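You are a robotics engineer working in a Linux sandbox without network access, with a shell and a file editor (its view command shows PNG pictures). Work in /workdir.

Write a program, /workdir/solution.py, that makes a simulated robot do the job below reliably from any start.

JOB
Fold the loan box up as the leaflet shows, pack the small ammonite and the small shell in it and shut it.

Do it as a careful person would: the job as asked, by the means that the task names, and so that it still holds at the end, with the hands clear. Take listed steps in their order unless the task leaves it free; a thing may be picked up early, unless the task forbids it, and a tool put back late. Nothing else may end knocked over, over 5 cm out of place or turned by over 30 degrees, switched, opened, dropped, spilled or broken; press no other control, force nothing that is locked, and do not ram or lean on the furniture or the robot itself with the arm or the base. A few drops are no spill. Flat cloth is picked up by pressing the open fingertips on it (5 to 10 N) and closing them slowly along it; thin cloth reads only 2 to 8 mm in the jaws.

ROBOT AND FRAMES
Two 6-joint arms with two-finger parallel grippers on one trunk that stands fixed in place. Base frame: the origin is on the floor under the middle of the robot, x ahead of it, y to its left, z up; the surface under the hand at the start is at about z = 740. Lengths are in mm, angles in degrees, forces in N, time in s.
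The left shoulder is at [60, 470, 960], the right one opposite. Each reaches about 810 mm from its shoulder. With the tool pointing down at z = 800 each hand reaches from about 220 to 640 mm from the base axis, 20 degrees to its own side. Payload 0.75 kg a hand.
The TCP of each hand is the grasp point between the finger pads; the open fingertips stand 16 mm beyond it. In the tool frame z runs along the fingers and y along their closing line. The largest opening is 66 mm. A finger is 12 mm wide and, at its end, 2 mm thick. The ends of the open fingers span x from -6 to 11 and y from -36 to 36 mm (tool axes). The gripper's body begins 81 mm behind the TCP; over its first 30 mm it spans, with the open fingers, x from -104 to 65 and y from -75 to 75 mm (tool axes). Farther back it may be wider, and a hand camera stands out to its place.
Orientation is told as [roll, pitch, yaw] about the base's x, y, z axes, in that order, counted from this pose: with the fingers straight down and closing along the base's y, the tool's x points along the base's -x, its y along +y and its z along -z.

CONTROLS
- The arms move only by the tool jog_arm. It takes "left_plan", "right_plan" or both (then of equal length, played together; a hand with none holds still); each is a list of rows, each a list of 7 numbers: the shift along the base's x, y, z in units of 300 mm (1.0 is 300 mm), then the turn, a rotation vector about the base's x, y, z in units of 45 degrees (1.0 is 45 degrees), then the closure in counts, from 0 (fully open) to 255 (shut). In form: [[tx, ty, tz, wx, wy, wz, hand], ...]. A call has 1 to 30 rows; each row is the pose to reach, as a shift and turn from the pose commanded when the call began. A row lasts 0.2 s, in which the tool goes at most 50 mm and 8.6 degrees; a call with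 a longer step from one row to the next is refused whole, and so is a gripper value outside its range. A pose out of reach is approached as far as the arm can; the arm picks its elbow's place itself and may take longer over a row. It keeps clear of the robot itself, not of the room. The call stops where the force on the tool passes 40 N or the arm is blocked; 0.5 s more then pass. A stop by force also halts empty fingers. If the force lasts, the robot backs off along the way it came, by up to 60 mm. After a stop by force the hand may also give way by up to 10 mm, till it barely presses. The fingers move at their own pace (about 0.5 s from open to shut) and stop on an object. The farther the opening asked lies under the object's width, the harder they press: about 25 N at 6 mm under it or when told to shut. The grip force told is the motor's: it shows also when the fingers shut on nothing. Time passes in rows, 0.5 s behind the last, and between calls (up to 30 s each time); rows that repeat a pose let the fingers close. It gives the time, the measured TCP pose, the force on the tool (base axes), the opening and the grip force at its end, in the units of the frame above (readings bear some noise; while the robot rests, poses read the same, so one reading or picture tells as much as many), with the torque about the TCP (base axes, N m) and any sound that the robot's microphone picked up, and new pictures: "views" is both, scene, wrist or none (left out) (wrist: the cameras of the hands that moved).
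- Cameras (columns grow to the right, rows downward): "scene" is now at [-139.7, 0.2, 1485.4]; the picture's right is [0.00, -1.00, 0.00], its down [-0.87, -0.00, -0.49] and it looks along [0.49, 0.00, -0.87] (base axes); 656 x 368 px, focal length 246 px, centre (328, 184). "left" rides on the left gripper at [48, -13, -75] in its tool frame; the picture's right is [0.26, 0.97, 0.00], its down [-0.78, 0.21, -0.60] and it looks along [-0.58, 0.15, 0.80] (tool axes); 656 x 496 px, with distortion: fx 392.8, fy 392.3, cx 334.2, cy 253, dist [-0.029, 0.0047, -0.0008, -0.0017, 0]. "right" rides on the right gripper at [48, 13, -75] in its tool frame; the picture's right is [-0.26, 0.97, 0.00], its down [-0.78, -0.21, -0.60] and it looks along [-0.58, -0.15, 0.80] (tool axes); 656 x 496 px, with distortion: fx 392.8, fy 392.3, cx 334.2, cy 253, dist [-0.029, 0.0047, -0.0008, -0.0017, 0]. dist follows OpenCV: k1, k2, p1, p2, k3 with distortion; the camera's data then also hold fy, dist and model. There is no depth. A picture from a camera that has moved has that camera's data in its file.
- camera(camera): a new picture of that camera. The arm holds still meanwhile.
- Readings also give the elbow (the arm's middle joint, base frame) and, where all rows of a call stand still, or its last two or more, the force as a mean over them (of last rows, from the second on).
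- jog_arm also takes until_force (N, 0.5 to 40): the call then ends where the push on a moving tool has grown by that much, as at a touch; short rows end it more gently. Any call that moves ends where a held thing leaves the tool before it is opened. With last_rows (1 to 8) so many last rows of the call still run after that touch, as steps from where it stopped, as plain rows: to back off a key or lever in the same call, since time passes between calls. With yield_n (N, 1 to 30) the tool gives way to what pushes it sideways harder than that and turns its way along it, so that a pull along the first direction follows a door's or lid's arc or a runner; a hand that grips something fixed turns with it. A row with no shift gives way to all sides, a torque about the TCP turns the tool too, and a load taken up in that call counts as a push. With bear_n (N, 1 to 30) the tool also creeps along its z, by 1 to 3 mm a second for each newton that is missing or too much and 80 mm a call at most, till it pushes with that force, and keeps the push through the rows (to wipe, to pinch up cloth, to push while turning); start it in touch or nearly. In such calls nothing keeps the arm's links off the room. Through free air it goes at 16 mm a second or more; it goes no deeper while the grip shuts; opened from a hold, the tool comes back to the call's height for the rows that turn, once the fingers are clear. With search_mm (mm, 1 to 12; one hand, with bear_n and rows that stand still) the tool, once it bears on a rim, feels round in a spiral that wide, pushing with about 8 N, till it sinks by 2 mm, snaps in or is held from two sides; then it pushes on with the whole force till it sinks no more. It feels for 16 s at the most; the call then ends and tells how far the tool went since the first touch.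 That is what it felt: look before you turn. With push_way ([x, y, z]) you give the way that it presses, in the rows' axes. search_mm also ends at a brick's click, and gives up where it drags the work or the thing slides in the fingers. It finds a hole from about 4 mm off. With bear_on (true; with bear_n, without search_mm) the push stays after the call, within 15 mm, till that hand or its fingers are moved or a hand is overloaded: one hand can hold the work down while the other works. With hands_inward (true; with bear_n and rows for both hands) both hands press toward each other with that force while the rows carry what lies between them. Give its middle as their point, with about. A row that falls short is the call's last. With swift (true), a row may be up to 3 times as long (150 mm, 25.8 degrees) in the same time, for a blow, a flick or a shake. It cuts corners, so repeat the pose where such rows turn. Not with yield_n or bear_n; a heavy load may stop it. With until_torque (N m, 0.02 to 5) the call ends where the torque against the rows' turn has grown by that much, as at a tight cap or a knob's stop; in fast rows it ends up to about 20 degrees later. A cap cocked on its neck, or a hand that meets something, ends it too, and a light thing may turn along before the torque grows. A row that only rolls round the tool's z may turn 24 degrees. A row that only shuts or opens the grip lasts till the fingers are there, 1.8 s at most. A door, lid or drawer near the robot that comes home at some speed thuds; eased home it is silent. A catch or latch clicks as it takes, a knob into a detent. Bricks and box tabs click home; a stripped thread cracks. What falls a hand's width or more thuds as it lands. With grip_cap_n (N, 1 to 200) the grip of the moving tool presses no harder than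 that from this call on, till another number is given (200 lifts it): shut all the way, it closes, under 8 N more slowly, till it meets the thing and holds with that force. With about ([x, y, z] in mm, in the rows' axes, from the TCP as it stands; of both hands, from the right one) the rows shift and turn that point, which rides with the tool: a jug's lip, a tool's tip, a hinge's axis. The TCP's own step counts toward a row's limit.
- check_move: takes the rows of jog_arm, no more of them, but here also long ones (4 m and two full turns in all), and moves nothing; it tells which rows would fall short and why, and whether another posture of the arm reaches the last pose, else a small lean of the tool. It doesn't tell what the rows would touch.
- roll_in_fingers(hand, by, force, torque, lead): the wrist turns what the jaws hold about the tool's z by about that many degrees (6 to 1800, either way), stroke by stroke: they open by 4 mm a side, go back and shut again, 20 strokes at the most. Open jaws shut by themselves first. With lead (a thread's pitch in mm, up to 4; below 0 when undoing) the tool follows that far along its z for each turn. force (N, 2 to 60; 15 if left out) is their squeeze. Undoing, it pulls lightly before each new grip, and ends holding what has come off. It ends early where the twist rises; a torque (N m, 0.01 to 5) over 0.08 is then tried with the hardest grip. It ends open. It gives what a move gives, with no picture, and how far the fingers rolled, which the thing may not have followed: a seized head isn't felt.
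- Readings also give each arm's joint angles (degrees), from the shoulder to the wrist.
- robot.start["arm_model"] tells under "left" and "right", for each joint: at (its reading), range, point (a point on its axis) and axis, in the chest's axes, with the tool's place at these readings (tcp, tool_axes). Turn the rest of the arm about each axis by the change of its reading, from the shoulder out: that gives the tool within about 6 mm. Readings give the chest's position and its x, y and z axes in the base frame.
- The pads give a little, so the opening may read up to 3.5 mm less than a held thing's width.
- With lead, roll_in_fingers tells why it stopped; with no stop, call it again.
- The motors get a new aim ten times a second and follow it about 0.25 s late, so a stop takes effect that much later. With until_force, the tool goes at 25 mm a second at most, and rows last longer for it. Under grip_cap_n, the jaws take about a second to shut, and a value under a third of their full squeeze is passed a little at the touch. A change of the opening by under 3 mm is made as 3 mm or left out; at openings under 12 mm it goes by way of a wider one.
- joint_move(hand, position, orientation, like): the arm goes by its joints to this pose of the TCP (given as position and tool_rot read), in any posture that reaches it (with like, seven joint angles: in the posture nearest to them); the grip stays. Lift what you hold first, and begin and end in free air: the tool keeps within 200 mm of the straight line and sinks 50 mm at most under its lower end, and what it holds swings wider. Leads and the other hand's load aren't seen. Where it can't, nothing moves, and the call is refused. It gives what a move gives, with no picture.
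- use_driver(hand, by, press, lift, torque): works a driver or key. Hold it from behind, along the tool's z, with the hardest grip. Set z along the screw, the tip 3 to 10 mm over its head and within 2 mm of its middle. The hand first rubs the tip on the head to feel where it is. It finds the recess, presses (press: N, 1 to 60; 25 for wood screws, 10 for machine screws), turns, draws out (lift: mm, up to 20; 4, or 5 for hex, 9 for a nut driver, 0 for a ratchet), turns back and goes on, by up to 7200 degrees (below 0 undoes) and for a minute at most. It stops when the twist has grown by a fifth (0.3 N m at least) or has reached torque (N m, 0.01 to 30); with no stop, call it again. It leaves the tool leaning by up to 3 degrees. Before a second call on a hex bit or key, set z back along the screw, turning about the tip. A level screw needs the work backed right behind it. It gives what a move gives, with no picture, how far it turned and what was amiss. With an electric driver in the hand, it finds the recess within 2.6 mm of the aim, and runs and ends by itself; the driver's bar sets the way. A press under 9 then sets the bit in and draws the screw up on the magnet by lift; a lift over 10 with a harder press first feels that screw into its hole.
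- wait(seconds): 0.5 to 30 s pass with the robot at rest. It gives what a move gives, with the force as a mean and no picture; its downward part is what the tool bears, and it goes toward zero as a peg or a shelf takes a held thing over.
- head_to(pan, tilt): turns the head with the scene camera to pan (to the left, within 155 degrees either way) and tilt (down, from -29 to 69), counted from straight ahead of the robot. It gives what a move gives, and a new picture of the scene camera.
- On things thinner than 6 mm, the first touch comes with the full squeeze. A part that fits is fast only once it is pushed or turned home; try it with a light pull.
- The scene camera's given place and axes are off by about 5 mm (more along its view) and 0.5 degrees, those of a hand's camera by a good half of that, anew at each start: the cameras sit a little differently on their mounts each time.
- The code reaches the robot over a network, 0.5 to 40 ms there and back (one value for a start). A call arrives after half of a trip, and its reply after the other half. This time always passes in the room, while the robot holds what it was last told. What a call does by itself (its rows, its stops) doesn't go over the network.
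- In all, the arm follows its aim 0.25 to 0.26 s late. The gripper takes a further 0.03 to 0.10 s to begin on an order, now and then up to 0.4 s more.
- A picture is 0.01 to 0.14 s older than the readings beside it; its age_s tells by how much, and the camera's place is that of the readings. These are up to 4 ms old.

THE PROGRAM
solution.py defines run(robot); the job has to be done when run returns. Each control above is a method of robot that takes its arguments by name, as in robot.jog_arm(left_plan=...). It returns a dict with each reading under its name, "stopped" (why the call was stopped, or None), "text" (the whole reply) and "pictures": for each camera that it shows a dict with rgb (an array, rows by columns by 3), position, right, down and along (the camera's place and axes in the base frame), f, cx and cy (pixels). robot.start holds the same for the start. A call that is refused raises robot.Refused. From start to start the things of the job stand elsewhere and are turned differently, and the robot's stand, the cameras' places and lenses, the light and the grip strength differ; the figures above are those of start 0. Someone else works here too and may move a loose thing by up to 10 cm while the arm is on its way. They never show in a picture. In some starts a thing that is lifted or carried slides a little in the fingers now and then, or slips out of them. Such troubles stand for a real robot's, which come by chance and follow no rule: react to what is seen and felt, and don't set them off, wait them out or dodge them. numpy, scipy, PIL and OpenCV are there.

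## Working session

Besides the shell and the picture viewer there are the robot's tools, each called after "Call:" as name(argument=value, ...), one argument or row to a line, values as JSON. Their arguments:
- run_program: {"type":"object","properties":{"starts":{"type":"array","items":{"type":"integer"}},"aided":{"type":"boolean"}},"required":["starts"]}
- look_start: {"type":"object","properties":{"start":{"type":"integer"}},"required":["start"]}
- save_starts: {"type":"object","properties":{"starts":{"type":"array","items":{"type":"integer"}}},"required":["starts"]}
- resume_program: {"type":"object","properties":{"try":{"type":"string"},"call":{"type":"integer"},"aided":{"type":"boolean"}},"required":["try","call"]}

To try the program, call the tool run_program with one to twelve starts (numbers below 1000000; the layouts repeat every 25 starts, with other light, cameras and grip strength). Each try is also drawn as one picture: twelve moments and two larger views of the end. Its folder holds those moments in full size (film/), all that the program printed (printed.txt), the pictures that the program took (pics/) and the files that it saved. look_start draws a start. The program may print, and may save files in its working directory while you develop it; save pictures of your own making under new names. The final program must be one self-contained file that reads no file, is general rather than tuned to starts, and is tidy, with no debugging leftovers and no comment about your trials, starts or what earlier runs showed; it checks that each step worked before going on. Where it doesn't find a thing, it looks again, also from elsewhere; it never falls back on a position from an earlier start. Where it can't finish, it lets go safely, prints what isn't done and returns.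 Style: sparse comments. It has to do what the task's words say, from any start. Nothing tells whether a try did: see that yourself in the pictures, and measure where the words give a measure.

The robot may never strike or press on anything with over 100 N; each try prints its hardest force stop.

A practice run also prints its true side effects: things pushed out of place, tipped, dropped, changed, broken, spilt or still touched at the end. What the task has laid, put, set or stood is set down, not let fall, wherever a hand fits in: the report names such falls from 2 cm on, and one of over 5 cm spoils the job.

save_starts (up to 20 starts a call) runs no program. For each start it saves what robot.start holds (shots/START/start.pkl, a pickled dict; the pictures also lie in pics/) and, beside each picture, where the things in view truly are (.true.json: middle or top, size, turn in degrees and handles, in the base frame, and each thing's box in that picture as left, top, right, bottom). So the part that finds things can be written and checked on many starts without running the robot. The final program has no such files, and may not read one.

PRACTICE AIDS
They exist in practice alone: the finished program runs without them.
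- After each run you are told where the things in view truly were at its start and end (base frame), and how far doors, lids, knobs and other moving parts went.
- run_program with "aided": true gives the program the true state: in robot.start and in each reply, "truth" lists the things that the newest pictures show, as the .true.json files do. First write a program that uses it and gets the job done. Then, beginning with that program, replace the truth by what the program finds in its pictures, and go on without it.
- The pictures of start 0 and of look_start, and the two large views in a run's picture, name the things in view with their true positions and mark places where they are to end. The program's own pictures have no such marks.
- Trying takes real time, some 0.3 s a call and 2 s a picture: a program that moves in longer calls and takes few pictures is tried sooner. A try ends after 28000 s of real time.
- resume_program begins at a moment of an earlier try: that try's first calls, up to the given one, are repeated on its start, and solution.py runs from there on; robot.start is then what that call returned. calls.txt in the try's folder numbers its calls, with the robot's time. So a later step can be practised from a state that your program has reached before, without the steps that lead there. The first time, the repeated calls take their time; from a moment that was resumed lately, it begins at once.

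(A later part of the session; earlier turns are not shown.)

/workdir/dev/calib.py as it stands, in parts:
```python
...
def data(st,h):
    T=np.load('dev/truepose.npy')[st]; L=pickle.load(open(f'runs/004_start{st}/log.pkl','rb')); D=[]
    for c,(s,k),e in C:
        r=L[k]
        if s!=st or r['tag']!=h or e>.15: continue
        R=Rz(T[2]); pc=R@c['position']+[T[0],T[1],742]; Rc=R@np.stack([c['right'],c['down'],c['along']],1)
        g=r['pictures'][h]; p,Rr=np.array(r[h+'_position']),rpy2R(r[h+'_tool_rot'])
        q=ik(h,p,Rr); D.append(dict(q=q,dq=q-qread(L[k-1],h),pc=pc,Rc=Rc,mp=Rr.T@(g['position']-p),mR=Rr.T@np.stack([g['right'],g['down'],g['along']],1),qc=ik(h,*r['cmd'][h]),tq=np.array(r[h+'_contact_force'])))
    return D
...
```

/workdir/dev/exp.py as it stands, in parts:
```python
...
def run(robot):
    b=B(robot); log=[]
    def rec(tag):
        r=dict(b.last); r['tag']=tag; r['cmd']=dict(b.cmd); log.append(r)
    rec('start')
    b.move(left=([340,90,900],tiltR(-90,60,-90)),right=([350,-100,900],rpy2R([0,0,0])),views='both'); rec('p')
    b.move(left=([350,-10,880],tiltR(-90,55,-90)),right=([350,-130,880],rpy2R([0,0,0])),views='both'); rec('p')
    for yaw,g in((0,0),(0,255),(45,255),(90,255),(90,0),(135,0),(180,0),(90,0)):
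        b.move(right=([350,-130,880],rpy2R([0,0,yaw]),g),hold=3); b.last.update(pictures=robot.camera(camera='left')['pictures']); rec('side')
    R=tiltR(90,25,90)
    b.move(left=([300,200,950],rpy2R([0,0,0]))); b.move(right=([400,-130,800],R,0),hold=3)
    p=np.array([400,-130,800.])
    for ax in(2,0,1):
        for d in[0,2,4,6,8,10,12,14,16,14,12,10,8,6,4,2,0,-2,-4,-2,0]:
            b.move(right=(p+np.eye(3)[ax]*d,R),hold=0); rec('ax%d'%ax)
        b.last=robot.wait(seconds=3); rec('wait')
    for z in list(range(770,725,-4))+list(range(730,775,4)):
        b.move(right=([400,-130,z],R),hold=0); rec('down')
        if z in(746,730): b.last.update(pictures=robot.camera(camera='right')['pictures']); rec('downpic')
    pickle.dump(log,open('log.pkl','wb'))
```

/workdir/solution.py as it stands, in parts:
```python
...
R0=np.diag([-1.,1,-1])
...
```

```bash
mkdir -p /workdir/src; cd /workdir; cat > src/a_kin.py <<'EOF'
"""Folds the loan box, packs the two fossils and shuts it. Lengths in mm, forces in N."""
import cv2
import numpy as np
from scipy.ndimage import map_coordinates
from scipy.spatial.transform import Rotation

TABLE = 740.0
HANDS = ("left", "right")
X, Y, Z = np.eye(3)
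rad, deg = np.radians, np.degrees


class Trouble(Exception):
    """A step cannot be finished."""


def vec(*v):
    return np.array(v, float)


def unit(v):
    return v / np.linalg.norm(v, axis=-1, keepdims=True)


def rot(w):
    return cv2.Rodrigues(np.asarray(w, float))[0]


def rotvec(R):
    return Rotation.from_matrix(R).as_rotvec()


def wrap(a):
    return (a + np.pi) % (2 * np.pi) - np.pi


# ---------------------------------------------------------------- kinematics

SIDE = {"left": -1, "right": 1}
UPPER_ARM, ELBOW_BEND, FOREARM, HAND = 305.94, np.arctan2(60, 300), 300.0, 199.7
WRIST_TO_TOOL = np.array([[0, 0, 1.0], [0, 1, 0], [-1, 0, 0]])
DOWN = np.diag([-1.0, 1, -1])


def shoulder(hand):
    return vec(60, -470 * SIDE[hand], 960)


def chain(hand, q):
    """TCP, tool axes, and a point on and the direction of each joint's axis."""
    s, top = SIDE[hand], shoulder(hand)
    waist = rot(Z * s * q[0])
    elbow = top + waist @ rot(Y * (q[1] + ELBOW_BEND)) @ Z * UPPER_ARM
    fore = waist @ rot(Y * (q[1] + q[2] - np.pi / 2))
    wrist = elbow + fore[:, 0] * FOREARM
    rolled = fore @ rot(X * s * q[3])
    pitched = rolled @ rot(Y * q[4])
    R = pitched @ rot(X * s * q[5]) @ WRIST_TO_TOOL
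    points = np.array([top, top, elbow, wrist, wrist, wrist])
    axes = np.array([s * Z, waist[:, 1], waist[:, 1], s * fore[:, 0], rolled[:, 1], s * pitched[:, 0]])
    return wrist + R[:, 2] * HAND, R, points, axes


def forward(hand, q):
    return chain(hand, q)[:2]


def inverse(hand, p, R):
    """Joint angles for a pose; beyond reach, those of the stretched arm."""
    s = SIDE[hand]
    d = p - R[:, 2] * HAND - shoulder(hand)
    azimuth, span = np.arctan2(d[1], d[0]), min(np.linalg.norm(d), UPPER_ARM + FOREARM - 0.1)
    lift = np.arccos((UPPER_ARM ** 2 + span ** 2 - FOREARM ** 2) / (2 * UPPER_ARM * span))
    bend = np.arccos((UPPER_ARM ** 2 + FOREARM ** 2 - span ** 2) / (2 * UPPER_ARM * FOREARM))
    q1 = np.arctan2(np.hypot(d[0], d[1]), d[2]) - lift - ELBOW_BEND
    q2 = np.pi - bend + ELBOW_BEND
    M = (rot(Z * azimuth) @ rot(Y * (q1 + q2 - np.pi / 2))).T @ R @ WRIST_TO_TOOL.T
    return vec(s * azimuth, q1, q2, s * np.arctan2(M[1, 0], -M[2, 0]),
               np.arccos(np.clip(M[0, 0], -1, 1)), s * np.arctan2(M[0, 1], M[0, 2]))


def jacobian(hand, q):
    p, _, points, axes = chain(hand, q)
    return np.vstack([np.cross(axes, p - points).T, axes.T])


def weight_torques(hand, q):
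    _, R, points, axes = chain(hand, q)
    links = ((0.8, points[1:3].mean(0), 2), (0.75, points[2:4].mean(0), 3), (0.9, points[3] + R @ vec(-15, 0, 90), 6))
    return sum((axes * np.cross(at - points, -9.81e-3 * kg * Z)).sum(1) * (np.arange(6) < n) for kg, at, n in links)


def read_pose(reply, hand):
    R = Rotation.from_euler("xyz", reply[hand + "_tool_rot"], degrees=True).as_matrix() @ DOWN
    return vec(*reply[hand + "_position"]), R


def tool_axes(pointing, closing):
    z = unit(vec(*pointing))
    y = unit(vec(*closing) - z * (z @ closing))
    return np.column_stack([np.cross(y, z), y, z])


EOF
cat > src/b_box.py <<'EOF'
# ---------------------------------------------------------------- the box
# Box frame: origin in the middle of the floor panel, x to its right side, y to its lid.

CARD = 3.0
HALF_X, HALF_Y, WALL = 81.5, 69.1, 49.2
FRONT_TOP, INNER_TOP, INNER_END = -118.2, -124.9, -172.3
LID_ROOT, LID_END, FLAP_END = 118.1, 246.1, 287.9
EAR_ROOT, WING_ROOT, WING_END = 65.7, 77.1, 118.4


class Panel:
    """A convex piece of the blank. Its outline starts and ends on its hinge; `cut` marks the free edges."""

    def __init__(self, parent, pivot, outward, outline, cut, marks=()):
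        self.parent = parent
        self.pivot = vec(*pivot, 0)
        self.outward = vec(*outward, 0)
        self.axis = np.cross(self.outward, Z)
        self.outline = np.array([(*p, 0) for p in outline], float)
        along = np.roll(self.outline, -1, 0) - self.outline
        self.normals = unit(np.cross(along, Z))
        self.normals *= np.sign(((self.outline - self.outline.mean(0)) * self.normals).sum(1))[:, None]
        edges = [(self.outline[i], self.outline[i] + along[i], self.normals[i]) for i in cut]
        edges += [(vec(*a, 0), vec(*b, 0), vec(*n, 0)) for a, b, n in marks]
        spots = []
        for a, b, n in edges:
            length = np.linalg.norm(b - a)
            spots += [(a + (b - a) * s / length, n) for s in np.linspace(2, length - 2, max(2, int(length / 3)))]
        self.rim, self.rim_normals = np.array(spots).reshape(-1, 2, 3).transpose(1, 0, 2)


def box_panels():
    def both(half):
        return half + [(-x, y) for x, y in reversed(half)]

    slots = [((s * 27, y), (s * 63, y), (0, n)) for s in (1, -1) for y, n in ((-60.3, -1), (-64.8, 1))]
    tabs = [((s * a, y), (s * b, y), (0, -1)) for s in (1, -1)
            for a, b, y in ((0, 27, INNER_END), (29.5, 60.5, -175.3), (63, 76, INNER_END))]
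    panels = {
        "floor": Panel(None, (0, 0), (0, 0), both([(HALF_X, -HALF_Y), (HALF_X, HALF_Y)]), (), slots),
        "front": Panel("floor", (0, -HALF_Y), (0, -1), both([(83.2, -HALF_Y), (83.2, FRONT_TOP)]), (0, 2)),
        "top": Panel("front", (0, FRONT_TOP), (0, -1), both([(79.2, FRONT_TOP), (78.9, INNER_TOP)]), (0, 2)),
        "inner": Panel("top", (0, INNER_TOP), (0, -1), both([(78.9, INNER_TOP), (76.1, INNER_END)]), (0, 2), tabs),
        "back": Panel("floor", (0, HALF_Y), (0, 1), both([(81.7, HALF_Y), (81.7, LID_ROOT)]), (0, 2)),
        "lid": Panel("back", (0, LID_ROOT), (0, 1), both([(77.9, LID_ROOT), (77.9, LID_END)]), ()),
        "flap": Panel("lid", (0, LID_END), (0, 1), both([(72.8, LID_END), (60.8, FLAP_END)]), (0, 1, 2)),
    }
    wing = [(WING_ROOT, 124.9), (85.4, 126.6), (93.7, 132.2), (102.2, 141.6), (110.6, 154.7),
            (WING_END, 170.3), (WING_END, 224.6), (WING_ROOT, 240.7)]
    for s, name in ((1, "right"), (-1, "left")):
        def mirrored(outline):
            return [(s * x, y) for x, y in outline]

        panels[name + " side"] = Panel("floor", (s * HALF_X, 0), (s, 0), mirrored(
            [(HALF_X, -66.3), (130.9, -66.3), (130.9, 66.3), (HALF_X, 66.3)]), (1,))
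        for t, end, reach in ((-1, "front", 125.9), (1, "back", 122.7)):
            ear = [(85, EAR_ROOT), (85, reach), (119, reach), (129, reach - 20.2), (129, EAR_ROOT)]
            panels[f"{name} {end} ear"] = Panel(name + " side", (s * 106.7, t * EAR_ROOT), (0, t),
                                                mirrored([(x, t * y) for x, y in ear]), range(4))
        panels[name + " wing"] = Panel("lid", (s * WING_ROOT, 182.3), (s, 0), mirrored(wing), range(7))
    return panels


PANELS = box_panels()
HINGES = [name for name in PANELS if name != "floor"]


def panel_frames(angles, origin=np.zeros(3), axes=np.eye(3)):
    """For each panel, (R, t) that takes a point of the flat blank to where it is."""
    frames = {"floor": (axes, origin)}
    for name in HINGES:
        panel = PANELS[name]
        R, t = frames[panel.parent]
        fold = rot(panel.axis * angles.get(name, 0.0))
        frames[name] = (R @ fold, t + R @ (panel.pivot - fold @ panel.pivot))
    return frames


def hidden(points, owner, eye, frames):
    """Which points a panel other than their own hides from the eye."""
    out = np.zeros(len(points), bool)
    for i, (name, (R, t)) in enumerate(frames.items()):
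        panel = PANELS[name]
        e, p = (eye - t) @ R, (points - t) @ R
        for face in (-CARD / 2, CARD / 2):
            crosses = ((e[2] - face) * (p[:, 2] - face) < 0) & (np.abs(p[:, 2]) > CARD / 2 + 0.3) & (owner != i)
            hit = e + (p[crosses] - e) * ((e[2] - face) / (e[2] - p[crosses, 2]))[:, None]
            inside = (((hit[:, None] - panel.outline) * panel.normals).sum(2) < 1.0).all(1)
            out[np.flatnonzero(crosses)[inside]] = True
    return out


EOF
cat > src/c_vision.py <<'EOF'
# ---------------------------------------------------------------- seeing

class View:
    """One picture with the readings that belong to it."""

    def __init__(self, name, reply, readings):
        data = reply["pictures"][name]
        self.name = name
        self.rgb = data["rgb"].astype(np.float32)
        self.given = vec(*data["position"]), np.column_stack([data["right"], data["down"], data["along"]])
        self.focal = vec(data["f"], data.get("fy", data["f"]))
        self.centre = vec(data["cx"], data["cy"])
        self.dist = np.zeros(5) if data.get("dist") is None else vec(*data["dist"])
        self.q = inverse(name, *read_pose(readings, name)) if name in HANDS else None
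        smooth = cv2.GaussianBlur(self.rgb, (0, 0), 1.0)
        self.warmth = (smooth[..., 0] - smooth[..., 2]) / (smooth.sum(2) + 30)
        dark = (smooth.max(2) < 0.33 * np.percentile(smooth.max(2), 90)) & (smooth[..., 0] - smooth[..., 2] < 22)
        size = 9 if name in HANDS else 3
        self.robot = cv2.dilate(cv2.morphologyEx(dark.astype(np.uint8), cv2.MORPH_OPEN, np.ones((size, size))),
                                np.ones((size - 2, size - 2))) > 0

    def pixels(self, local):
        depth = np.maximum(local[..., 2], 1e-3)
        x, y = np.clip(local[..., 0] / depth, -2, 2), np.clip(local[..., 1] / depth, -2, 2)
        k1, k2, p1, p2, k3 = self.dist
        r = x * x + y * y
        g = 1 + r * (k1 + r * (k2 + r * k3))
        bent = np.stack([x * g + 2 * p1 * x * y + p2 * (r + 2 * x * x),
                         y * g + 2 * p2 * x * y + p1 * (r + 2 * y * y)], -1)
        return np.where(local[..., 2:] > 10, bent * self.focal + self.centre, -1e4)

    def project(self, camera, points):
        return self.pixels((points - camera[0]) @ camera[1])

    def sample(self, image, at, outside=np.nan):
        return map_coordinates(image, [at[..., 1], at[..., 0]], order=1, cval=outside)


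class Map:
    """A view laid flat on a level plane: rows run along x, columns along y."""

    def __init__(self, view, camera, low, high, step, height=TABLE):
        self.low, self.step = vec(*low), step
        x, y = np.meshgrid(np.arange(low[0], high[0], step), np.arange(low[1], high[1], step), indexing="ij")
        self.points = np.stack([x, y, np.full_like(x, height)], -1)
        at = view.project(camera, self.points).astype(np.float32)

        def lay(image):
            return cv2.remap(image, at[..., 0], at[..., 1], cv2.INTER_LINEAR)

        self.rgb, self.warmth = lay(view.rgb), lay(view.warmth)
        self.seen = lay((~view.robot).astype(np.float32)) > 0.99

    def cell(self, points):
        return ((np.asarray(points)[..., :2] - self.low) / self.step)[..., ::-1]

    def fill(self, polygons):
        mask = np.zeros(self.seen.shape, np.uint8)
        for polygon in polygons:
            cv2.fillPoly(mask, [np.round(self.cell(polygon) * 16).astype(np.int32)], 1, shift=4)
        return mask > 0

    def card(self):
        """+1 where it is warm like card, -1 where it is grey like the mat, 0 where the robot hides it."""
        values = self.warmth[self.seen]
        if values.size < 50:
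            return np.zeros(self.seen.shape, np.float32)
        scaled = np.clip((values + 0.1) * 640, 0, 255).astype(np.uint8)
        split = cv2.threshold(scaled, 0, 1, cv2.THRESH_OTSU)[0] / 640 - 0.1
        return (np.clip((self.warmth - split) / 0.02, -1, 1) * self.seen).astype(np.float32)


def match_blank(flat, yaws):
    """The flat blank's best (score, x, y, yaw) in a map; a blank in full view scores 1."""
    half = int(320 / flat.step)
    image = cv2.copyMakeBorder(flat.card(), half, half, half, half, cv2.BORDER_CONSTANT)
    best = (-np.inf, 0, 0, 0)
    for yaw in yaws:
        shape = np.zeros((2 * half + 1,) * 2, np.uint8)
        for panel in PANELS.values():
            corners = (panel.outline @ rot(Z * yaw).T)[:, 1::-1] / flat.step + half
            cv2.fillPoly(shape, [np.round(corners * 16).astype(np.int32)], 1, shift=4)
        disc = cv2.getStructuringElement(cv2.MORPH_ELLIPSE, (int(24 / flat.step) * 2 + 1,) * 2)
        ring, core = cv2.dilate(shape, disc) - shape, cv2.erode(shape, disc)
        pattern = shape - 0.8 * core - ring
        _, score, _, at = cv2.minMaxLoc(cv2.matchTemplate(image, pattern.astype(np.float32), cv2.TM_CCORR))
        best = max(best, (score / np.abs(pattern).sum(), *(flat.low + vec(at[1], at[0]) * flat.step), yaw))
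    return best


# The state: errors of each arm (joints, foot, camera mount), of the scene camera, the box's pose, its hinges,
# and a small error of the camera that is new for each picture.
SLOT = {"left": slice(0, 18), "right": slice(18, 36), "scene": slice(36, 42)}
BOX, FOLDS, SHAKE = slice(42, 48), slice(48, 48 + len(HINGES)), slice(48 + len(HINGES), 54 + len(HINGES))
ARM_SPREAD = np.r_[rad([1.2, 0.5, 0.5, 3, 3, 2]), 7, 4, 2, rad([0.3, 0.3, 0.01]), 2, 2, 2.5, rad([0.4, 0.4, 0.8])]
SCENE_SPREAD = np.r_[4, 4, 8, rad([0.5, 0.5, 0.5])]
SHAKE_SPREAD = np.r_[0.25, 0.25, 0.25, rad([0.06, 0.06, 0.06])]


class World:
    """Keeps one estimate of where the arms, the cameras and the box truly are, and refines it with each picture."""

    def __init__(self, start):
        self.x = np.zeros(SHAKE.stop)
        self.x[BOX.start + 2] = TABLE + CARD / 2
        box = np.r_[300, 300, 0.1, rad([0.03, 0.03, 90])]
        self.P = np.diag(np.r_[ARM_SPREAD, ARM_SPREAD, SCENE_SPREAD, box, np.full(len(HINGES), 1e-3), SHAKE_SPREAD] ** 2)
        self.mount = {}
        for hand in HANDS:
            (p, R), (eye, axes) = read_pose(start, hand), View(hand, start, start).given
            self.mount[hand] = (eye - p) @ R, rot(rotvec(R.T @ axes))

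    def tool(self, hand, q, x=None):
        c = (self.x if x is None else x)[SLOT[hand]]
        p, R = forward(hand, q + c[:6])
        lean = rot(c[9:12])
        return shoulder(hand) + c[6:9] + lean @ (p - shoulder(hand)), lean @ R

    def joints(self, hand, p, R):
        c = self.x[SLOT[hand]]
        lean = rot(c[9:12])
        return inverse(hand, shoulder(hand) + (p - shoulder(hand) - c[6:9]) @ lean, lean.T @ R) - c[:6]

    def camera(self, view, x=None):
        x = self.x if x is None else x
        eye, axes = view.given
        if view.name in HANDS:
            p, R = self.tool(view.name, view.q, x)
            eye, axes = p + R @ self.mount[view.name][0], R @ self.mount[view.name][1]
        error = x[SLOT[view.name]][-6:] + x[SHAKE]
        return eye + axes @ error[:3], axes @ rot(error[3:])

    def box(self, x=None):
        b = (self.x if x is None else x)[BOX]
        return b[:3].copy(), rot(vec(b[3], b[4], 0)) @ rot(Z * b[5])

    def angles(self, x=None):
        return dict(zip(HINGES, (self.x if x is None else x)[FOLDS]))

    def angle(self, name):
        return deg(self.angles()[name])

    def frames(self, x=None):
        return panel_frames(self.angles(x), *self.box(x))

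    def assume(self, index, value, spread):
        self.x[index] = value
        self.P[index, :] = self.P[:, index] = 0
        self.P[index, index] = spread ** 2

    def assume_box(self, x, y, yaw, spread=10.0):
        for i, value, s in ((0, x, spread), (1, y, spread), (5, yaw, spread / 150)):
            self.assume(BOX.start + i, value, s)

    def assume_fold(self, name, angle, spread):
        self.assume(FOLDS.start + HINGES.index(name), rad(angle), rad(spread))

    def rim(self, x, eye):
        """The visible points on the cut edges: their panel, place on the flat blank and outward normal there."""
        frames, owner, spots, normals = self.frames(x), [], [], []
        for i, (name, (R, t)) in enumerate(frames.items()):
            panel = PANELS[name]
            owner += [i] * len(panel.rim)
            spots.append(panel.rim + Z * CARD / 2 * np.sign((eye - t) @ R[:, 2]))
            normals.append(panel.rim_normals)
        owner, spots, normals = np.array(owner), np.vstack(spots), np.vstack(normals)
        shown = ~hidden(self.place(x, owner, spots), owner, eye, frames)
        return owner[shown], spots[shown], normals[shown]

    def place(self, x, owner, spots):
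        R, t = map(np.array, zip(*self.frames(x).values()))
        return np.einsum("nij,nj->ni", R[owner], spots) + t[owner]

    def edges(self, view, x, image, reach):
        """Looks across each visible cut edge for the step from card to something darker."""
        camera = self.camera(view, x)
        owner, spots, normals = self.rim(x, camera[0])
        at, along, out = (view.project(camera, self.place(x, owner, spots + d))
                          for d in (0, np.cross(Z, normals) * 0.5, normals * 0.5))
        across = (along - at)[:, ::-1] * (1, -1)
        across /= np.linalg.norm(across, axis=1, keepdims=True) + 1e-9
        across *= np.sign(((out - at) * across).sum(1))[:, None]
        steps = np.arange(-reach - 1, reach + 1.01, 0.5)
        profile = view.sample(image, at[:, None] + across[:, None] * steps[:, None])
        clear = np.isfinite(profile[:, len(steps) // 2 - 2:len(steps) // 2 + 3]).all(1)
        drop = np.nan_to_num(profile[:, :-4] - profile[:, 4:])
        k, n = np.clip(drop.argmax(1), 1, drop.shape[1] - 2), np.arange(len(at))
        a, b, c = drop[n, k - 1], drop[n, k], drop[n, k + 1]
        offset = steps[k + 2] + 0.5 * np.clip(0.5 * (a - c) / np.minimum(a - 2 * b + c, -1e-6), -1, 1)
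        found = b > 12
        return owner[found], spots[found], (at + across * offset[:, None])[found], across[found], clear.sum()

    def solve(self, view, x, owner, spots, at, across, scale):
        """Robust Gauss-Newton steps on the distances of the model's points from the lines seen."""
        def misfit(x):
            return ((view.project(self.camera(view, x), self.place(x, owner, spots)) - at) * across).sum(1)

        prior = np.linalg.inv(self.P)
        loose = [i for i in range(FOLDS.start, FOLDS.stop) if self.P[i, i] > 2e-6]
        step = np.minimum(np.sqrt(np.diag(self.P)) * 1e-2, 1e-4)
        r, J = misfit(x), np.zeros((len(at), len(x)))
        for i in np.r_[SLOT[view.name], BOX, loose, SHAKE].astype(int):
            J[:, i] = (misfit(x + np.eye(len(x))[i] * step[i]) - r) / step[i]
        change = np.zeros(len(x))
        for _ in range(6):
            weight = 1 / (1 + ((r + J @ change) / scale) ** 2) / (2 * scale) ** 2
            information = prior + J.T @ (J * weight[:, None])
            change = -np.linalg.solve(information, J.T @ (weight * r) + prior @ (x - self.x))
        return x + change, information, r + J @ change

    def align(self, view):
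        """A first fit of a view of the flat blank that may be some centimetres off."""
        x, y, _, _, _, yaw = self.x[BOX]
        flat = Map(view, self.camera(view), (x - 340, y - 340), (x + 340, y + 340), 4.0)
        _, x, y, yaw = match_blank(flat, yaw + rad(np.arange(-9, 10, 3)))
        spots = np.array([(a, b, 0) for a in (-100, 0, 100) for b in (-150, 0, 150)], float)
        at = view.project(self.camera(view), vec(x, y, TABLE) + spots @ rot(Z * yaw).T)
        shown = (np.abs(at - view.centre) < view.centre * 1.3).all(1)
        spots, at, x = np.repeat(spots[shown], 2, 0), np.repeat(at[shown], 2, 0), self.x
        for _ in range(2):
            x = self.solve(view, x, np.zeros(len(at), int), spots, at, np.tile(np.eye(2), (len(at) // 2, 1)), 4.0)[0]
        return x

    def update(self, view, rough=False):
        """Takes a picture into the estimate if the box's edges fit it; tells whether they did."""
        x = self.align(view) if rough else self.x
        warm, red = (np.where(view.robot, np.nan, image) for image in (600 * view.warmth, view.rgb[..., 0]))
        size = 1.0 if view.name in HANDS else 0.4
        for image, reach, scale in ((warm, 24, 5), (warm, 12, 2.5), (red, 6, 1), (red, 3, 0.5), (red, 3, 0.4)):
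            *found, expected = self.edges(view, x, image, max(2, round(reach * size)))
            if len(found[0]) < 25:
                return False
            x, information, r = self.solve(view, x, *found, max(scale * size, 0.4))
        self.quality = (np.abs(r) < 1).sum(), expected
        if (np.abs(r) < 1).sum() < max(40, 0.55 * expected):
            return False
        self.x, self.P = x, np.linalg.inv(information)
        for i, spread in zip(range(SHAKE.start, SHAKE.stop), SHAKE_SPREAD):
            self.assume(i, 0, spread)
        return True


EOF
cat > dev/lib.py <<'EOF'
import glob,pickle,time,json,os,sys
for f in sorted(glob.glob('/workdir/src/*.py')): exec(compile(open(f).read(),f,'exec'))
np.set_printoptions(precision=2,suppress=True,linewidth=200)
TRUE=np.load('/workdir/dev/truepose.npy')
EOF
cat > dev/t.py <<'EOF'
from lib import *
for i in range(25):
    s=pickle.load(open(f'shots/{i}/start.pkl','rb')); w=World(s); v=View('scene',s,s); t=time.time()
    m=match_blank(Map(v,w.camera(v),(150,-550),(650,450),5.),rad(np.arange(0,360,5))); w.assume_box(*m[1:]); ok=w.update(v)
    print(i,round(m[0],2),ok,w.quality,w.x[BOX][:2]-TRUE[i,:2],deg(wrap(w.x[BOX][5]-TRUE[i,2])).round(1),[(w.update(View(h,s,s),True),w.quality) for h in HANDS],round(time.time()-t,1))
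for st in(1,8):
    L=pickle.load(open(f'runs/004_start{st}/log.pkl','rb')); s=L[0]; w=World(s); v=View('scene',L[1],s)
    m=match_blank(Map(v,w.camera(v),(150,-550),(650,450),5.),rad(np.arange(0,360,5))); w.assume_box(*m[1:]); ok=w.update(v)
    for h in HANDS:
      for k,r in enumerate([r for r in L if r['tag']==h]):
        v=View(h,r,r); p0=w.tool(h,v.q)[0]; ok=w.update(v,k<2); print(f'{"" if ok else "NO"}{np.linalg.norm(w.tool(h,v.q)[0]-p0):.1f}({w.quality[0]/w.quality[1]:.2f})',end=' ')
      c=w.x[SLOT[h]]; print('\n',deg(c[:6]),c[6:9],deg(c[9:12]),c[12:15],deg(c[15:]),w.x[BOX][:2]-TRUE[st,:2])
    pickle.dump((w.x,w.P),open(f'dev/cal{st}.pkl','wb'))
EOF
python3 dev/t.py | sed 's/np.int64//g'
```

```text
0 0.65 True ((497), (650)) [ 10.89 -12.33] -0.5 [(True, ((113), (113))), (True, ((273), (270)))] 0.4
1 0.86 True ((620), (650)) [-2.09 -3.07] 0.0 [(True, ((137), (137))), (True, ((363), (364)))] 0.4
2 0.81 True ((618), (650)) [  0.32 -11.41] -0.3 [(True, ((104), (103))), (True, ((497), (497)))] 0.4
3 0.49 True ((483), (650)) [-8.58  5.43] -0.5 [(False, ((483), (650))), (False, ((29), (28)))] 0.3
4 0.8 True ((611), (650)) [2.22 3.9 ] 0.0 [(True, ((111), (111))), (True, ((387), (388)))] 0.3
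5 0.89 True ((617), (650)) [ 2.52 -1.2 ] -0.3 [(True, ((99), (100))), (True, ((250), (250)))] 0.3
6 0.71 True ((610), (650)) [ 6.52 -1.42] -0.2 [(True, ((85), (84))), (True, ((287), (288)))] 0.3
7 0.75 True ((552), (582)) [-1.2   2.03] 0.4 [(False, ((552), (582))), (True, ((435), (435)))] 0.3
8 0.91 True ((627), (650)) [ 2.13 -5.59] -0.7 [(True, ((105), (105))), (True, ((284), (285)))] 0.3
9 0.82 True ((575), (650)) [-1.56 -1.12] -0.1 [(True, ((157), (158))), (True, ((289), (289)))] 0.4
10 0.61 True ((446), (645)) [1.78 4.11] -0.2 [(True, ((74), (74))), (True, ((242), (241)))] 0.3
11 0.42 True ((348), (578)) [0.67 2.19] -0.7 [(True, ((99), (101))), (True, ((292), (293)))] 0.3
12 0.68 True ((516), (650)) [-2.31 -0.39] -0.1 [(False, ((516), (650))), (True, ((266), (266)))] 0.3
13 0.91 True ((636), (650)) [ 7.4  -0.63] -0.3 [(True, ((100), (100))), (True, ((382), (380)))] 0.4
14 0.44 True ((384), (618)) [10.74  0.1 ] 0.3 [(False, ((384), (618))), (True, ((270), (271)))] 0.3
15 0.69 True ((602), (650)) [2.76 6.09] 0.1 [(True, ((70), (70))), (True, ((403), (404)))] 0.4
16 0.4 False ((328), (607)) [10.29  5.63] 0.9 [(False, ((328), (607))), (True, ((313), (314)))] 0.3
17 0.8 True ((520), (650)) [5.37 7.02] -0.1 [(True, ((107), (108))), (True, ((386), (386)))] 0.4
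18 0.82 True ((595), (650)) [2.04 1.78] 0.2 [(True, ((281), (281))), (True, ((287), (307)))] 0.4
19 0.78 True ((629), (650)) [0.28 0.96] 0.0 [(True, ((49), (49))), (True, ((450), (450)))] 0.4
20 0.47 True ((397), (603)) [10.23 -3.8 ] 0.8 [(True, ((129), (128))), (False, ((129), (128)))] 0.3
21 0.75 True ((496), (650)) [ 6.04 -0.62] 0.1 [(True, ((149), (150))), (True, ((253), (252)))] 0.4
22 0.88 True ((590), (619)) [ 2.3  -0.34] -0.0 [(True, ((121), (121))), (True, ((411), (410)))] 0.4
23 0.87 True ((614), (650)) [-3.41 -0.83] -0.1 [(True, ((153), (154))), (True, ((329), (334)))] 0.4
24 0.82 True ((529), (560)) [-1.15 -0.78] -0.3 [(True, ((151), (151))), (True, ((350), (341)))] 0.4
9.8(1.01) 0.6(1.00) 0.5(1.00) 0.2(1.00) 1.4(1.00) 0.5(1.01) 0.1(1.00) 0.1(1.00) 0.0(1.01) 0.1(1.00) 0.1(1.01) 0.1(1.00) 0.1(1.01) 0.1(1.00) 0.1(1.00) 0.0(0.98) 0.0(1.00) 0.0(1.00) 0.1(1.00) 0.1(1.00) 0.0(1.00) 0.0(1.00) 
 [ 0.71 -0.05 -0.03 -2.2  -2.11 -0.41] [-6.21 -2.04  0.64] [ 0.18  0.06 -0.  ] [ 0.09 -1.47  3.12] [-0.14  0.07  0.25] [ 0.89 -0.99]
3.4(0.96) 2.7(0.90) 3.5(0.97) 0.3(1.00) 1.2(0.99) 0.3(0.99) 0.4(0.99) 0.1(0.99) 0.1(0.96) 0.1(1.00) 0.3(0.94) 0.1(0.99) 0.0(0.99) 0.2(1.00) 0.0(0.98) 0.0(0.99) 0.0(0.99) 0.1(0.96) 0.0(0.99) 0.0(1.00) 0.1(0.91) 0.0(1.00) 
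 [ 0.76 -0.24 -0.27 -2.54 -1.08  0.27] [-2.78  0.49  0.13] [-0.02  0.4   0.  ] [ 3.23  1.18 -2.55] [ 0.18  0.18 -0.12] [ 2.1  -1.02]
18.5(1.00) 3.5(0.97) 2.3(1.01) 0.9(1.00) 1.1(1.01) 2.0(1.00) 0.5(1.01) 0.3(1.00) 1.3(0.99) 0.1(1.00) 0.2(1.00) 1.1(1.00) 0.1(0.99) 0.2(1.00) 1.0(1.00) 1.2(1.00) 0.4(1.00) 0.4(0.99) 0.1(1.00) 0.0(1.00) 0.2(1.00) 0.1(1.00) 
 [ 1.04 -0.51 -0.12  3.66 -3.38  0.87] [6.13 0.8  0.53] [ 0.07  0.45 -0.  ] [ 0.   -0.06  0.05] [ 0.05 -0.03 -0.56] [ -2.67 -14.77]
15.4(1.00) 3.4(1.00) 1.2(1.00) 1.0(1.00) 0.2(1.00) 0.1(1.00) 0.1(1.00) 0.6(1.00) 0.1(1.00) 0.1(1.01) 0.0(1.01) 0.1(1.00) 0.0(0.99) 0.0(1.00) 0.0(1.00) 0.0(1.00) 0.0(0.99) 0.1(1.00) 0.2(0.99) 0.0(1.00) 0.0(1.00) 0.0(1.00) 
 [-0.6  -0.2   0.3  -3.49 -0.45 -3.67] [-8.2  -0.58  0.3 ] [-0.36  0.05 -0.  ] [-0.87 -2.39  1.74] [ 0.38  0.03 -0.47] [  0.81 -12.66]
```

```bash
cd /workdir; cat > dev/t.py <<'EOF'
from lib import *
L=pickle.load(open('runs/005_start1/log.pkl','rb')); w=World(L[0]); w.x,w.P=pickle.load(open('dev/cal1.pkl','rb'))
S=[r for r in L if r['tag']=='side']; ims=[]
for k,ax,off in((1,0,5),(3,1,-8),(4,1,-8)):
    r=S[k]; v=View('left',r,r); w.update(v); p,R=w.tool('right',inverse('right',*read_pose(r,'right')))
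    a,z=np.meshgrid(np.arange(-90,70,.25) if ax==0 else np.arange(-80,80,.25),np.arange(-130,30,.25))
    P=np.stack([a,a*0+off,z] if ax==0 else [a*0+off,a,z],-1)
    print((w.camera(v)[0]-p)@R)
    uv=v.project(w.camera(v),p+P@R.T).astype(np.float32)
    im=(255*(cv2.remap(v.rgb[...,::-1],uv[...,0],uv[...,1],cv2.INTER_CUBIC).clip(0,255)/255)**.5).astype(np.uint8)
    for g in range(0,640,40): im[g,::4]=(0,0,255) if g==520 else (0,255,255); im[::4,g]=(0,0,255) if g==(360 if ax==0 else 320) else (0,255,255)
    ims.append(im)
cv2.imwrite('m.png',np.hstack(ims))
EOF
python3 dev/t.py
```

```text
[ 10.96 206.18  -1.49]
[-207.05   11.71    5.34]
[-207.03   10.36    5.64]
```

View /workdir/m.png

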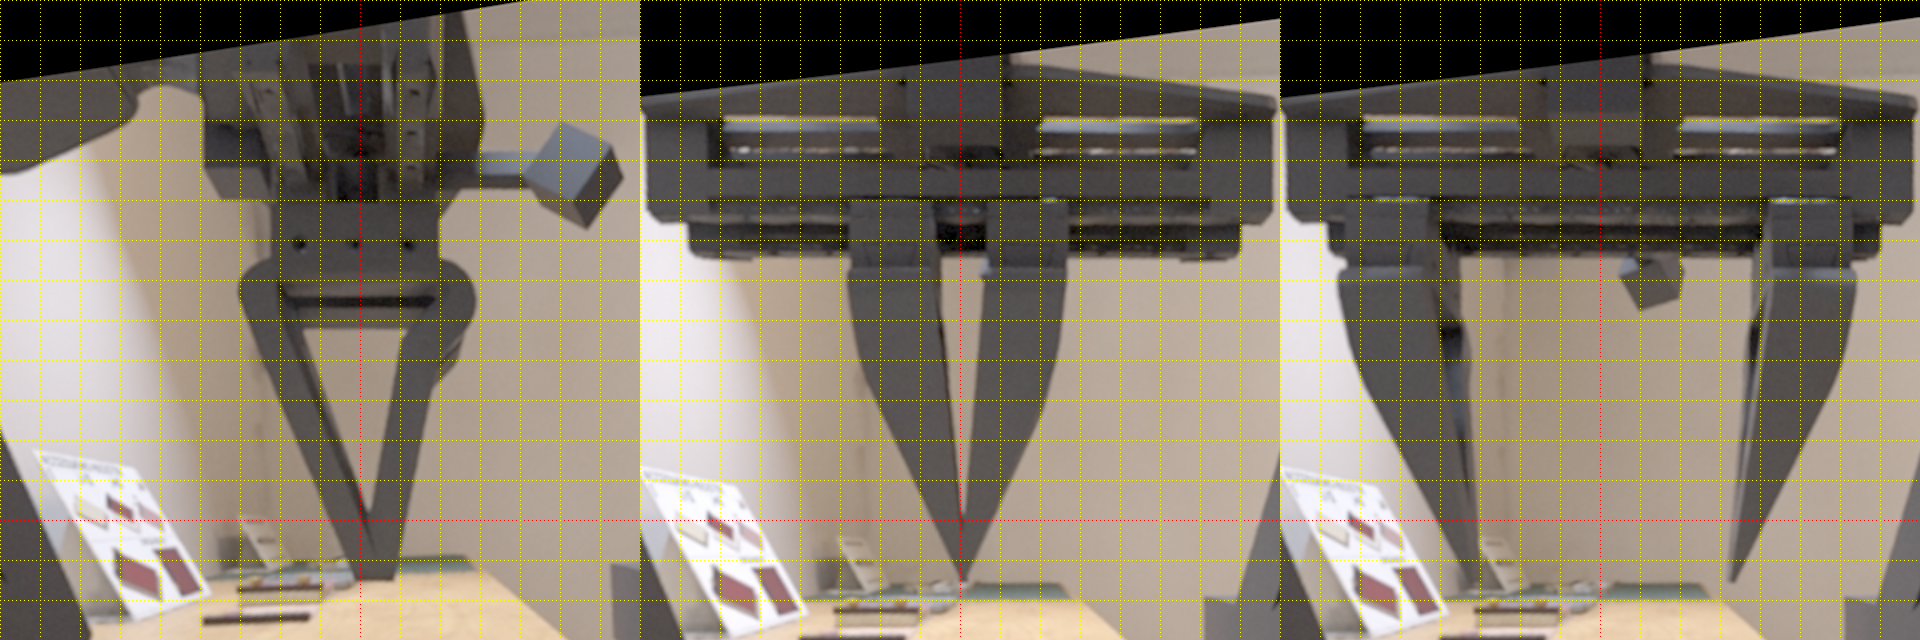

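```bash
cd /workdir; cat > src/d_rig.py <<'EOF'
# ---------------------------------------------------------------- moving

OPEN = 66.0
TIP_Z, TIP_X = 15.2, (-1.5, 8.5)
STIFFNESS = vec(110, 240, 220, 30, 90, 20)  # N m per radian
JOINT_LOW, JOINT_HIGH = rad([-100, -60, 24, -150, 14, -168]), rad([100, 67, 165, 150, 118, 168])


class Pose:
    """Where a hand is truly to be, with its opening and the force it is to exert."""

    def __init__(self, p, R, gap=OPEN, push=(0, 0, 0)):
        self.p, self.R, self.gap, self.push = vec(*p), R, gap, vec(*push)

    def shifted(self, by=(0, 0, 0), gap=None, push=(0, 0, 0)):
        return Pose(self.p + by, self.R, self.gap if gap is None else gap, push)

    def toward(self, other, share):
        return Pose(self.p + (other.p - self.p) * share, rot(rotvec(other.R @ self.R.T) * share) @ self.R,
                    self.gap + (other.gap - self.gap) * share, self.push + (other.push - self.push) * share)


class Servo:
    """Learns how far each joint of an arm lags its command by friction and weight, and commands that much more."""

    def __init__(self, hand, reply):
        self.hand = hand
        self.q = inverse(hand, *read_pose(reply, hand))
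        self.friction, self.sag, self.trim = rad([0.2, 0.7, 0.48, 0.17, 0.15, 0.35]), rad([0, 0.16, 0.14, 0.7, 0, 0.7]), np.zeros(6)
        self.P = np.diag(np.r_[np.zeros(6), rad([0.08, 0.2, 0.15, 0.08, 0.1, 0.12]), rad([0, 0.04, 0.08, 0.4, 0.3, 0.5]), np.zeros(6)] ** 2)
        self.way = np.zeros(6)
        self.aim = forward(hand, self.q - self.sag * weight_torques(hand, self.q))
        self.P[:6, :6] = np.diag(np.r_[3, 3, 4, rad([0.5, 0.5, 0.5])] ** 2)

    def reset(self, reply):
        self.aim, self.way = read_pose(reply, self.hand), np.zeros(6)
        self.P[:6, :] = self.P[:, :6] = 0
        self.P[:6, :6] = np.diag(np.r_[3, 3, 6, rad([0.7, 0.7, 0.7])] ** 2)

    def rows(self, joints, poses):
        """The rows of one call that lead through these joint angles."""
        (p0, R0), at, rows = self.aim, self.q.copy(), []
        self.sliding = np.zeros(6)
        for q, pose in zip(joints, poses):
            moves = np.abs(q - at) > rad(0.06)
            self.way = np.where(moves, np.sign(q - at), self.way)
            self.sliding = np.where(moves, np.where(self.sliding * self.way < 0, 0, self.sliding) + q - at, self.sliding)
            at = np.where(moves, q, at)
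            load = jacobian(self.hand, q)[:3].T @ pose.push / 1000 / STIFFNESS
            self.aim = forward(self.hand, q + self.way * self.friction - self.sag * weight_torques(self.hand, q) + self.trim + load)
            rows.append([*((self.aim[0] - p0) / 300).tolist(), *(deg(rotvec(self.aim[1] @ R0.T)) / 45).tolist(),
                         float(np.clip(255 * (1 - pose.gap / OPEN), 0, 255))])
        return rows

    def learn(self, q):
        """Takes in where a move through free air ended."""
        p, R = self.aim
        weight, moved = weight_torques(self.hand, q), min(1.0, np.linalg.norm(q - self.q))
        self.trim *= 1 - moved
        fade = np.r_[np.ones(18), np.full(6, 1 - moved)]
        self.P = self.P * fade * fade[:, None] + np.diag(np.r_[np.zeros(18), np.full(6, rad(0.1) ** 2 * (2 * moved + 0.05))])
        commanded = inverse(self.hand, p, R)
        turn = np.eye(6)
        turn[3:, 3:] = R
        use = np.abs(self.sliding) > rad(0.1)
        H = np.hstack([-np.linalg.pinv(jacobian(self.hand, commanded)) @ turn, np.diag(self.way), -np.diag(weight), np.eye(6)])[use]
        miss = (commanded - q - self.way * self.friction + self.sag * weight - self.trim)[use]
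        spread = H @ self.P @ H.T
        noise = rad(0.08) ** 2
        noise = noise + np.maximum(0, miss ** 2 / 4 - np.diag(spread) - noise)
        gain = self.P @ H.T @ np.linalg.inv(spread + np.diag(noise))
        change = gain @ miss
        self.P = self.P - gain @ H @ self.P
        self.aim = p + change[:3], R @ rot(change[3:6])
        self.friction = np.maximum(self.friction + change[6:12], rad(0.03))
        self.sag, self.trim = self.sag + change[12:18], self.trim + change[18:]


class Rig:
    """The robot, moved in true coordinates."""

    def __init__(self, robot):
        self.robot, self.reply = robot, robot.start
        self.world = World(robot.start)
        self.servo = {hand: Servo(hand, robot.start) for hand in HANDS}
        self.goal = {hand: self.pose(hand) for hand in HANDS}

    def pose(self, hand):
        return Pose(*self.world.tool(hand, self.servo[hand].q), self.reply[hand + "_finger_gap"])

    def force(self, hand):
        return vec(*self.reply[hand + "_contact_force"])

    def play(self, paths, free=True, **options):
        """Plays one pose per row; tells whether all rows ran."""
        count = max(map(len, paths.values()))
        for first in range(0, count, 30):
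            plans = {}
            for hand, path in paths.items():
                poses = [path[min(i, len(path) - 1)] for i in range(first, min(first + 30, count))]
                plans[hand + "_plan"] = self.servo[hand].rows([self.world.joints(hand, s.p, s.R) for s in poses], poses)
                self.goal[hand] = poses[-1]
            self.reply = self.robot.jog_arm(**plans, **options)
            stopped = self.reply["stopped"]
            for hand, servo in self.servo.items():
                q = inverse(hand, *read_pose(self.reply, hand))
                if hand in paths and stopped:
                    servo.reset(self.reply)
                elif hand in paths and free:
                    servo.learn(q)
                servo.q = q
            if stopped:
                self.goal.update({hand: self.pose(hand).shifted(gap=self.goal[hand].gap) for hand in paths})
                return False
        return True

    def between(self, hand, a, b, step):
        """Rows along a straight line, turning the tool the way the joints can."""
        qa, qb = self.world.joints(hand, a.p, a.R), self.world.joints(hand, b.p, b.R)
        turns = [forward(hand, qa + (qb - qa) * s)[1] for s in np.linspace(0, 1, 5)]
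        turn = sum(np.linalg.norm(rotvec(A @ B.T)) for A, B in zip(turns, turns[1:]))
        n = int(max(1, np.ceil(np.linalg.norm(b.p - a.p) / step), np.ceil(deg(turn) / min(5.5, step / 2)), np.ceil(abs(b.gap - a.gap) / 22)))
        poses = [a.toward(b, (i + 1) / n) for i in range(n)]
        if turn > rad(45):
            for i, pose in enumerate(poses):
                pose.R = self.world.tool(hand, qa + (qb - qa) * (i + 1) / n)[1]
        return poses

    def path(self, hand, poses, step):
        return [s for a, b in zip([self.goal[hand], *poses], poses) for s in self.between(hand, a, b, step)]

    def move(self, hand, *poses, step=30.0, free=True, **options):
        return self.play({hand: self.path(hand, poses, step)}, free, **options)

    def settle(self, hand, within=0.8, tries=4):
        for _ in range(tries):
            if np.linalg.norm(self.pose(hand).p - self.goal[hand].p) < within:
                break
            self.play({hand: [self.goal[hand]]})

    def view(self, name):
        return View(name, self.robot.camera(camera=name), self.reply)


def tip(R, gap=0.0, finger=0):
    """From the TCP to the lowest corner of a fingertip (finger: its sign along the tool's y)."""
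    share = np.clip(0.5 - 3 * R[2, 0], 0, 1)
    return R @ vec(TIP_X[0] + (TIP_X[1] - TIP_X[0]) * share, finger * gap / 2, TIP_Z)


EOF
cat > dev/dbg.py <<'EOF'
import pickle
np.set_printoptions(precision=1,suppress=True,linewidth=200)
class Spy:
    def __init__(s,robot): s.r=robot; s.start=robot.start; s.Refused=robot.Refused; s.log=[]; s.n=0; s.truth={}; s.see(robot.start)
    def see(s,r):
        for t in r.get('truth') or []: s.truth[t['name']]=t
        s.fresh={t['name'] for t in r.get('truth') or []}
    def __getattr__(s,name):
        def f(**kw):
            r=getattr(s.r,name)(**kw); s.n+=1; s.see(r); s.log.append((name,kw,r))
            odd=[l for l in r['text'].split('\n') if not l.startswith(('left_','right_','time','chest','head','left joints','right joints'))]
            if odd: print(f'   [{s.n}]',' | '.join(odd)[:330])
            return r
        return f
    def folds(s,all=False):
        return {n[9:].replace('right ','r').replace('left ','l'):round(t['now']) for n,t in s.truth.items() if 'now' in t and n.startswith('loan') and (all or n in s.fresh) and abs(t['now'])>.6}
    def box(s):
        t=s.truth.get('loan box'); return t and (t['centre'],t['yaw'],t['tilt'])
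def save_state(rig,spy,name):
    pickle.dump(dict(world=rig.world.__dict__,servo={h:s.__dict__ for h,s in rig.servo.items()},goal={h:g.__dict__ for h,g in rig.goal.items()}),open(name+'.pkl','wb')); print('STATE',name,'call',spy.n)
def load_state(rig,path):
    d=pickle.load(open(path,'rb')); rig.world.__dict__.update(d['world'])
    for h in HANDS: rig.servo[h].__dict__.update(d['servo'][h]); rig.goal[h].__dict__.update(d['goal'][h])
def lean(az,tilt,closing):
    a,t=rad(az),rad(tilt); return tool_axes((np.sin(t)*np.cos(a),np.sin(t)*np.sin(a),-np.cos(t)),vec(*closing))
EOF
cat > dev/exp.py <<'EOF'
def run(robot):
    spy=Spy(robot); rig=Rig(spy); w=rig.world
    w.x,w.P=pickle.load(open('/workdir/dev/cal1.pkl','rb'))
    o,B=w.box(); bx,by=B[:,0],B[:,1]; print(o)
    def show(tag,h):
        p=rig.pose(h); print(tag,'err',(p.p-rig.goal[h].p)@B,'tcp',(p.p-o)@B,'F',rig.force(h)@B,spy.folds(),spy.box())
    Rl=lean(-80,45,-bx); Rr=lean(100,25,-bx)
    print(deg(w.joints('left',o,Rl)),deg(w.joints('right',o,Rr)))
    Rr=lean(100,25,bx); print(deg(w.joints('right',o,Rr)))
    rig.goal={h:rig.pose(h) for h in HANDS}
    hold=Pose(o+B@vec(20,-45,1.5)-tip(Rl),Rl)
    rig.move('right',Pose((380,-260,900),Rr)); show('r','right')
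    rig.move('left',hold.shifted(Z*100)); show('l','left')
    rig.move('left',hold.shifted(Z*10)); show('l','left'); rig.settle('left'); show('l','left')
    rig.move('left',hold.shifted(push=-8*Z),step=3,free=False); show('hold','left')
    f=1 if Rr[:,1]@bx<0 else -1
    def at(r,th,push=0,dz=0):
        d=vec(-np.cos(rad(th)),0,np.sin(rad(th)))
        return Pose(o+B@(vec(-HALF_X,25,dz)+d*r)-tip(Rr,OPEN,f),Rr,push=-push*(B@d))
    rig.move('right',at(56,0,dz=60)); show('r','right')
    rig.move('right',at(56,0,dz=5)); show('r','right'); rig.settle('right'); show('r','right')
    spy.camera(camera='scene')
    save_state(rig,spy,'a')
    rig.move('right',at(56,0,dz=-1.5),step=2,free=False); show('down','right')
    rig.move('right',at(49.4,0,2,dz=-1.5),step=2,free=False); show('in','right')
    for th in range(5,45,5):
        rig.move('right',at(49.4,th,2,dz=-1.5),step=2,free=False); show(th,'right')
    spy.camera(camera='scene'); spy.camera(camera='right'); print(spy.folds())
    for r,th in((45,55),(40,70),(38,90),(38,100),(38,110),(38,120),(38,100),(38,80),(38,60),(38,40)):
        rig.move('right',at(r,th),step=5,free=False); show(th,'right')
        if th==120: spy.camera(camera='scene')
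    spy.camera(camera='scene'); print(spy.folds())
    spy.wait(seconds=20); spy.camera(camera='scene'); print(spy.folds())
    pickle.dump(spy.log,open('log.pkl','wb'))
EOF
cat > dev/mk.sh <<'EOF'
#!/bin/bash
cd /workdir; cat src/*.py dev/dbg.py dev/${1:-exp}.py > solution.py; python3 -m py_compile solution.py
EOF
chmod +x dev/mk.sh; dev/mk.sh; cat > dev/t.py <<'EOF'
from lib import *
exec(open('dev/dbg.py').read())
o=vec(360,-92,741); B=rot(Z*rad(-170)); bx=B[:,0]
for s in(1,-1): print(deg(inverse('left',o,lean(-80,45,s*bx))),deg(inverse('right',o-100*bx,lean(100,25,s*bx))))
EOF
python3 dev/t.py
```

```text
[56.9 55.2 76.4 71.  17.  93.1] [ 37.1  52.2  73.4  31.   46.9 -82.9]
[ 56.9  55.2  76.4  71.   17.  -86.9] [37.1 52.2 73.4 31.  46.9 97.1]
```

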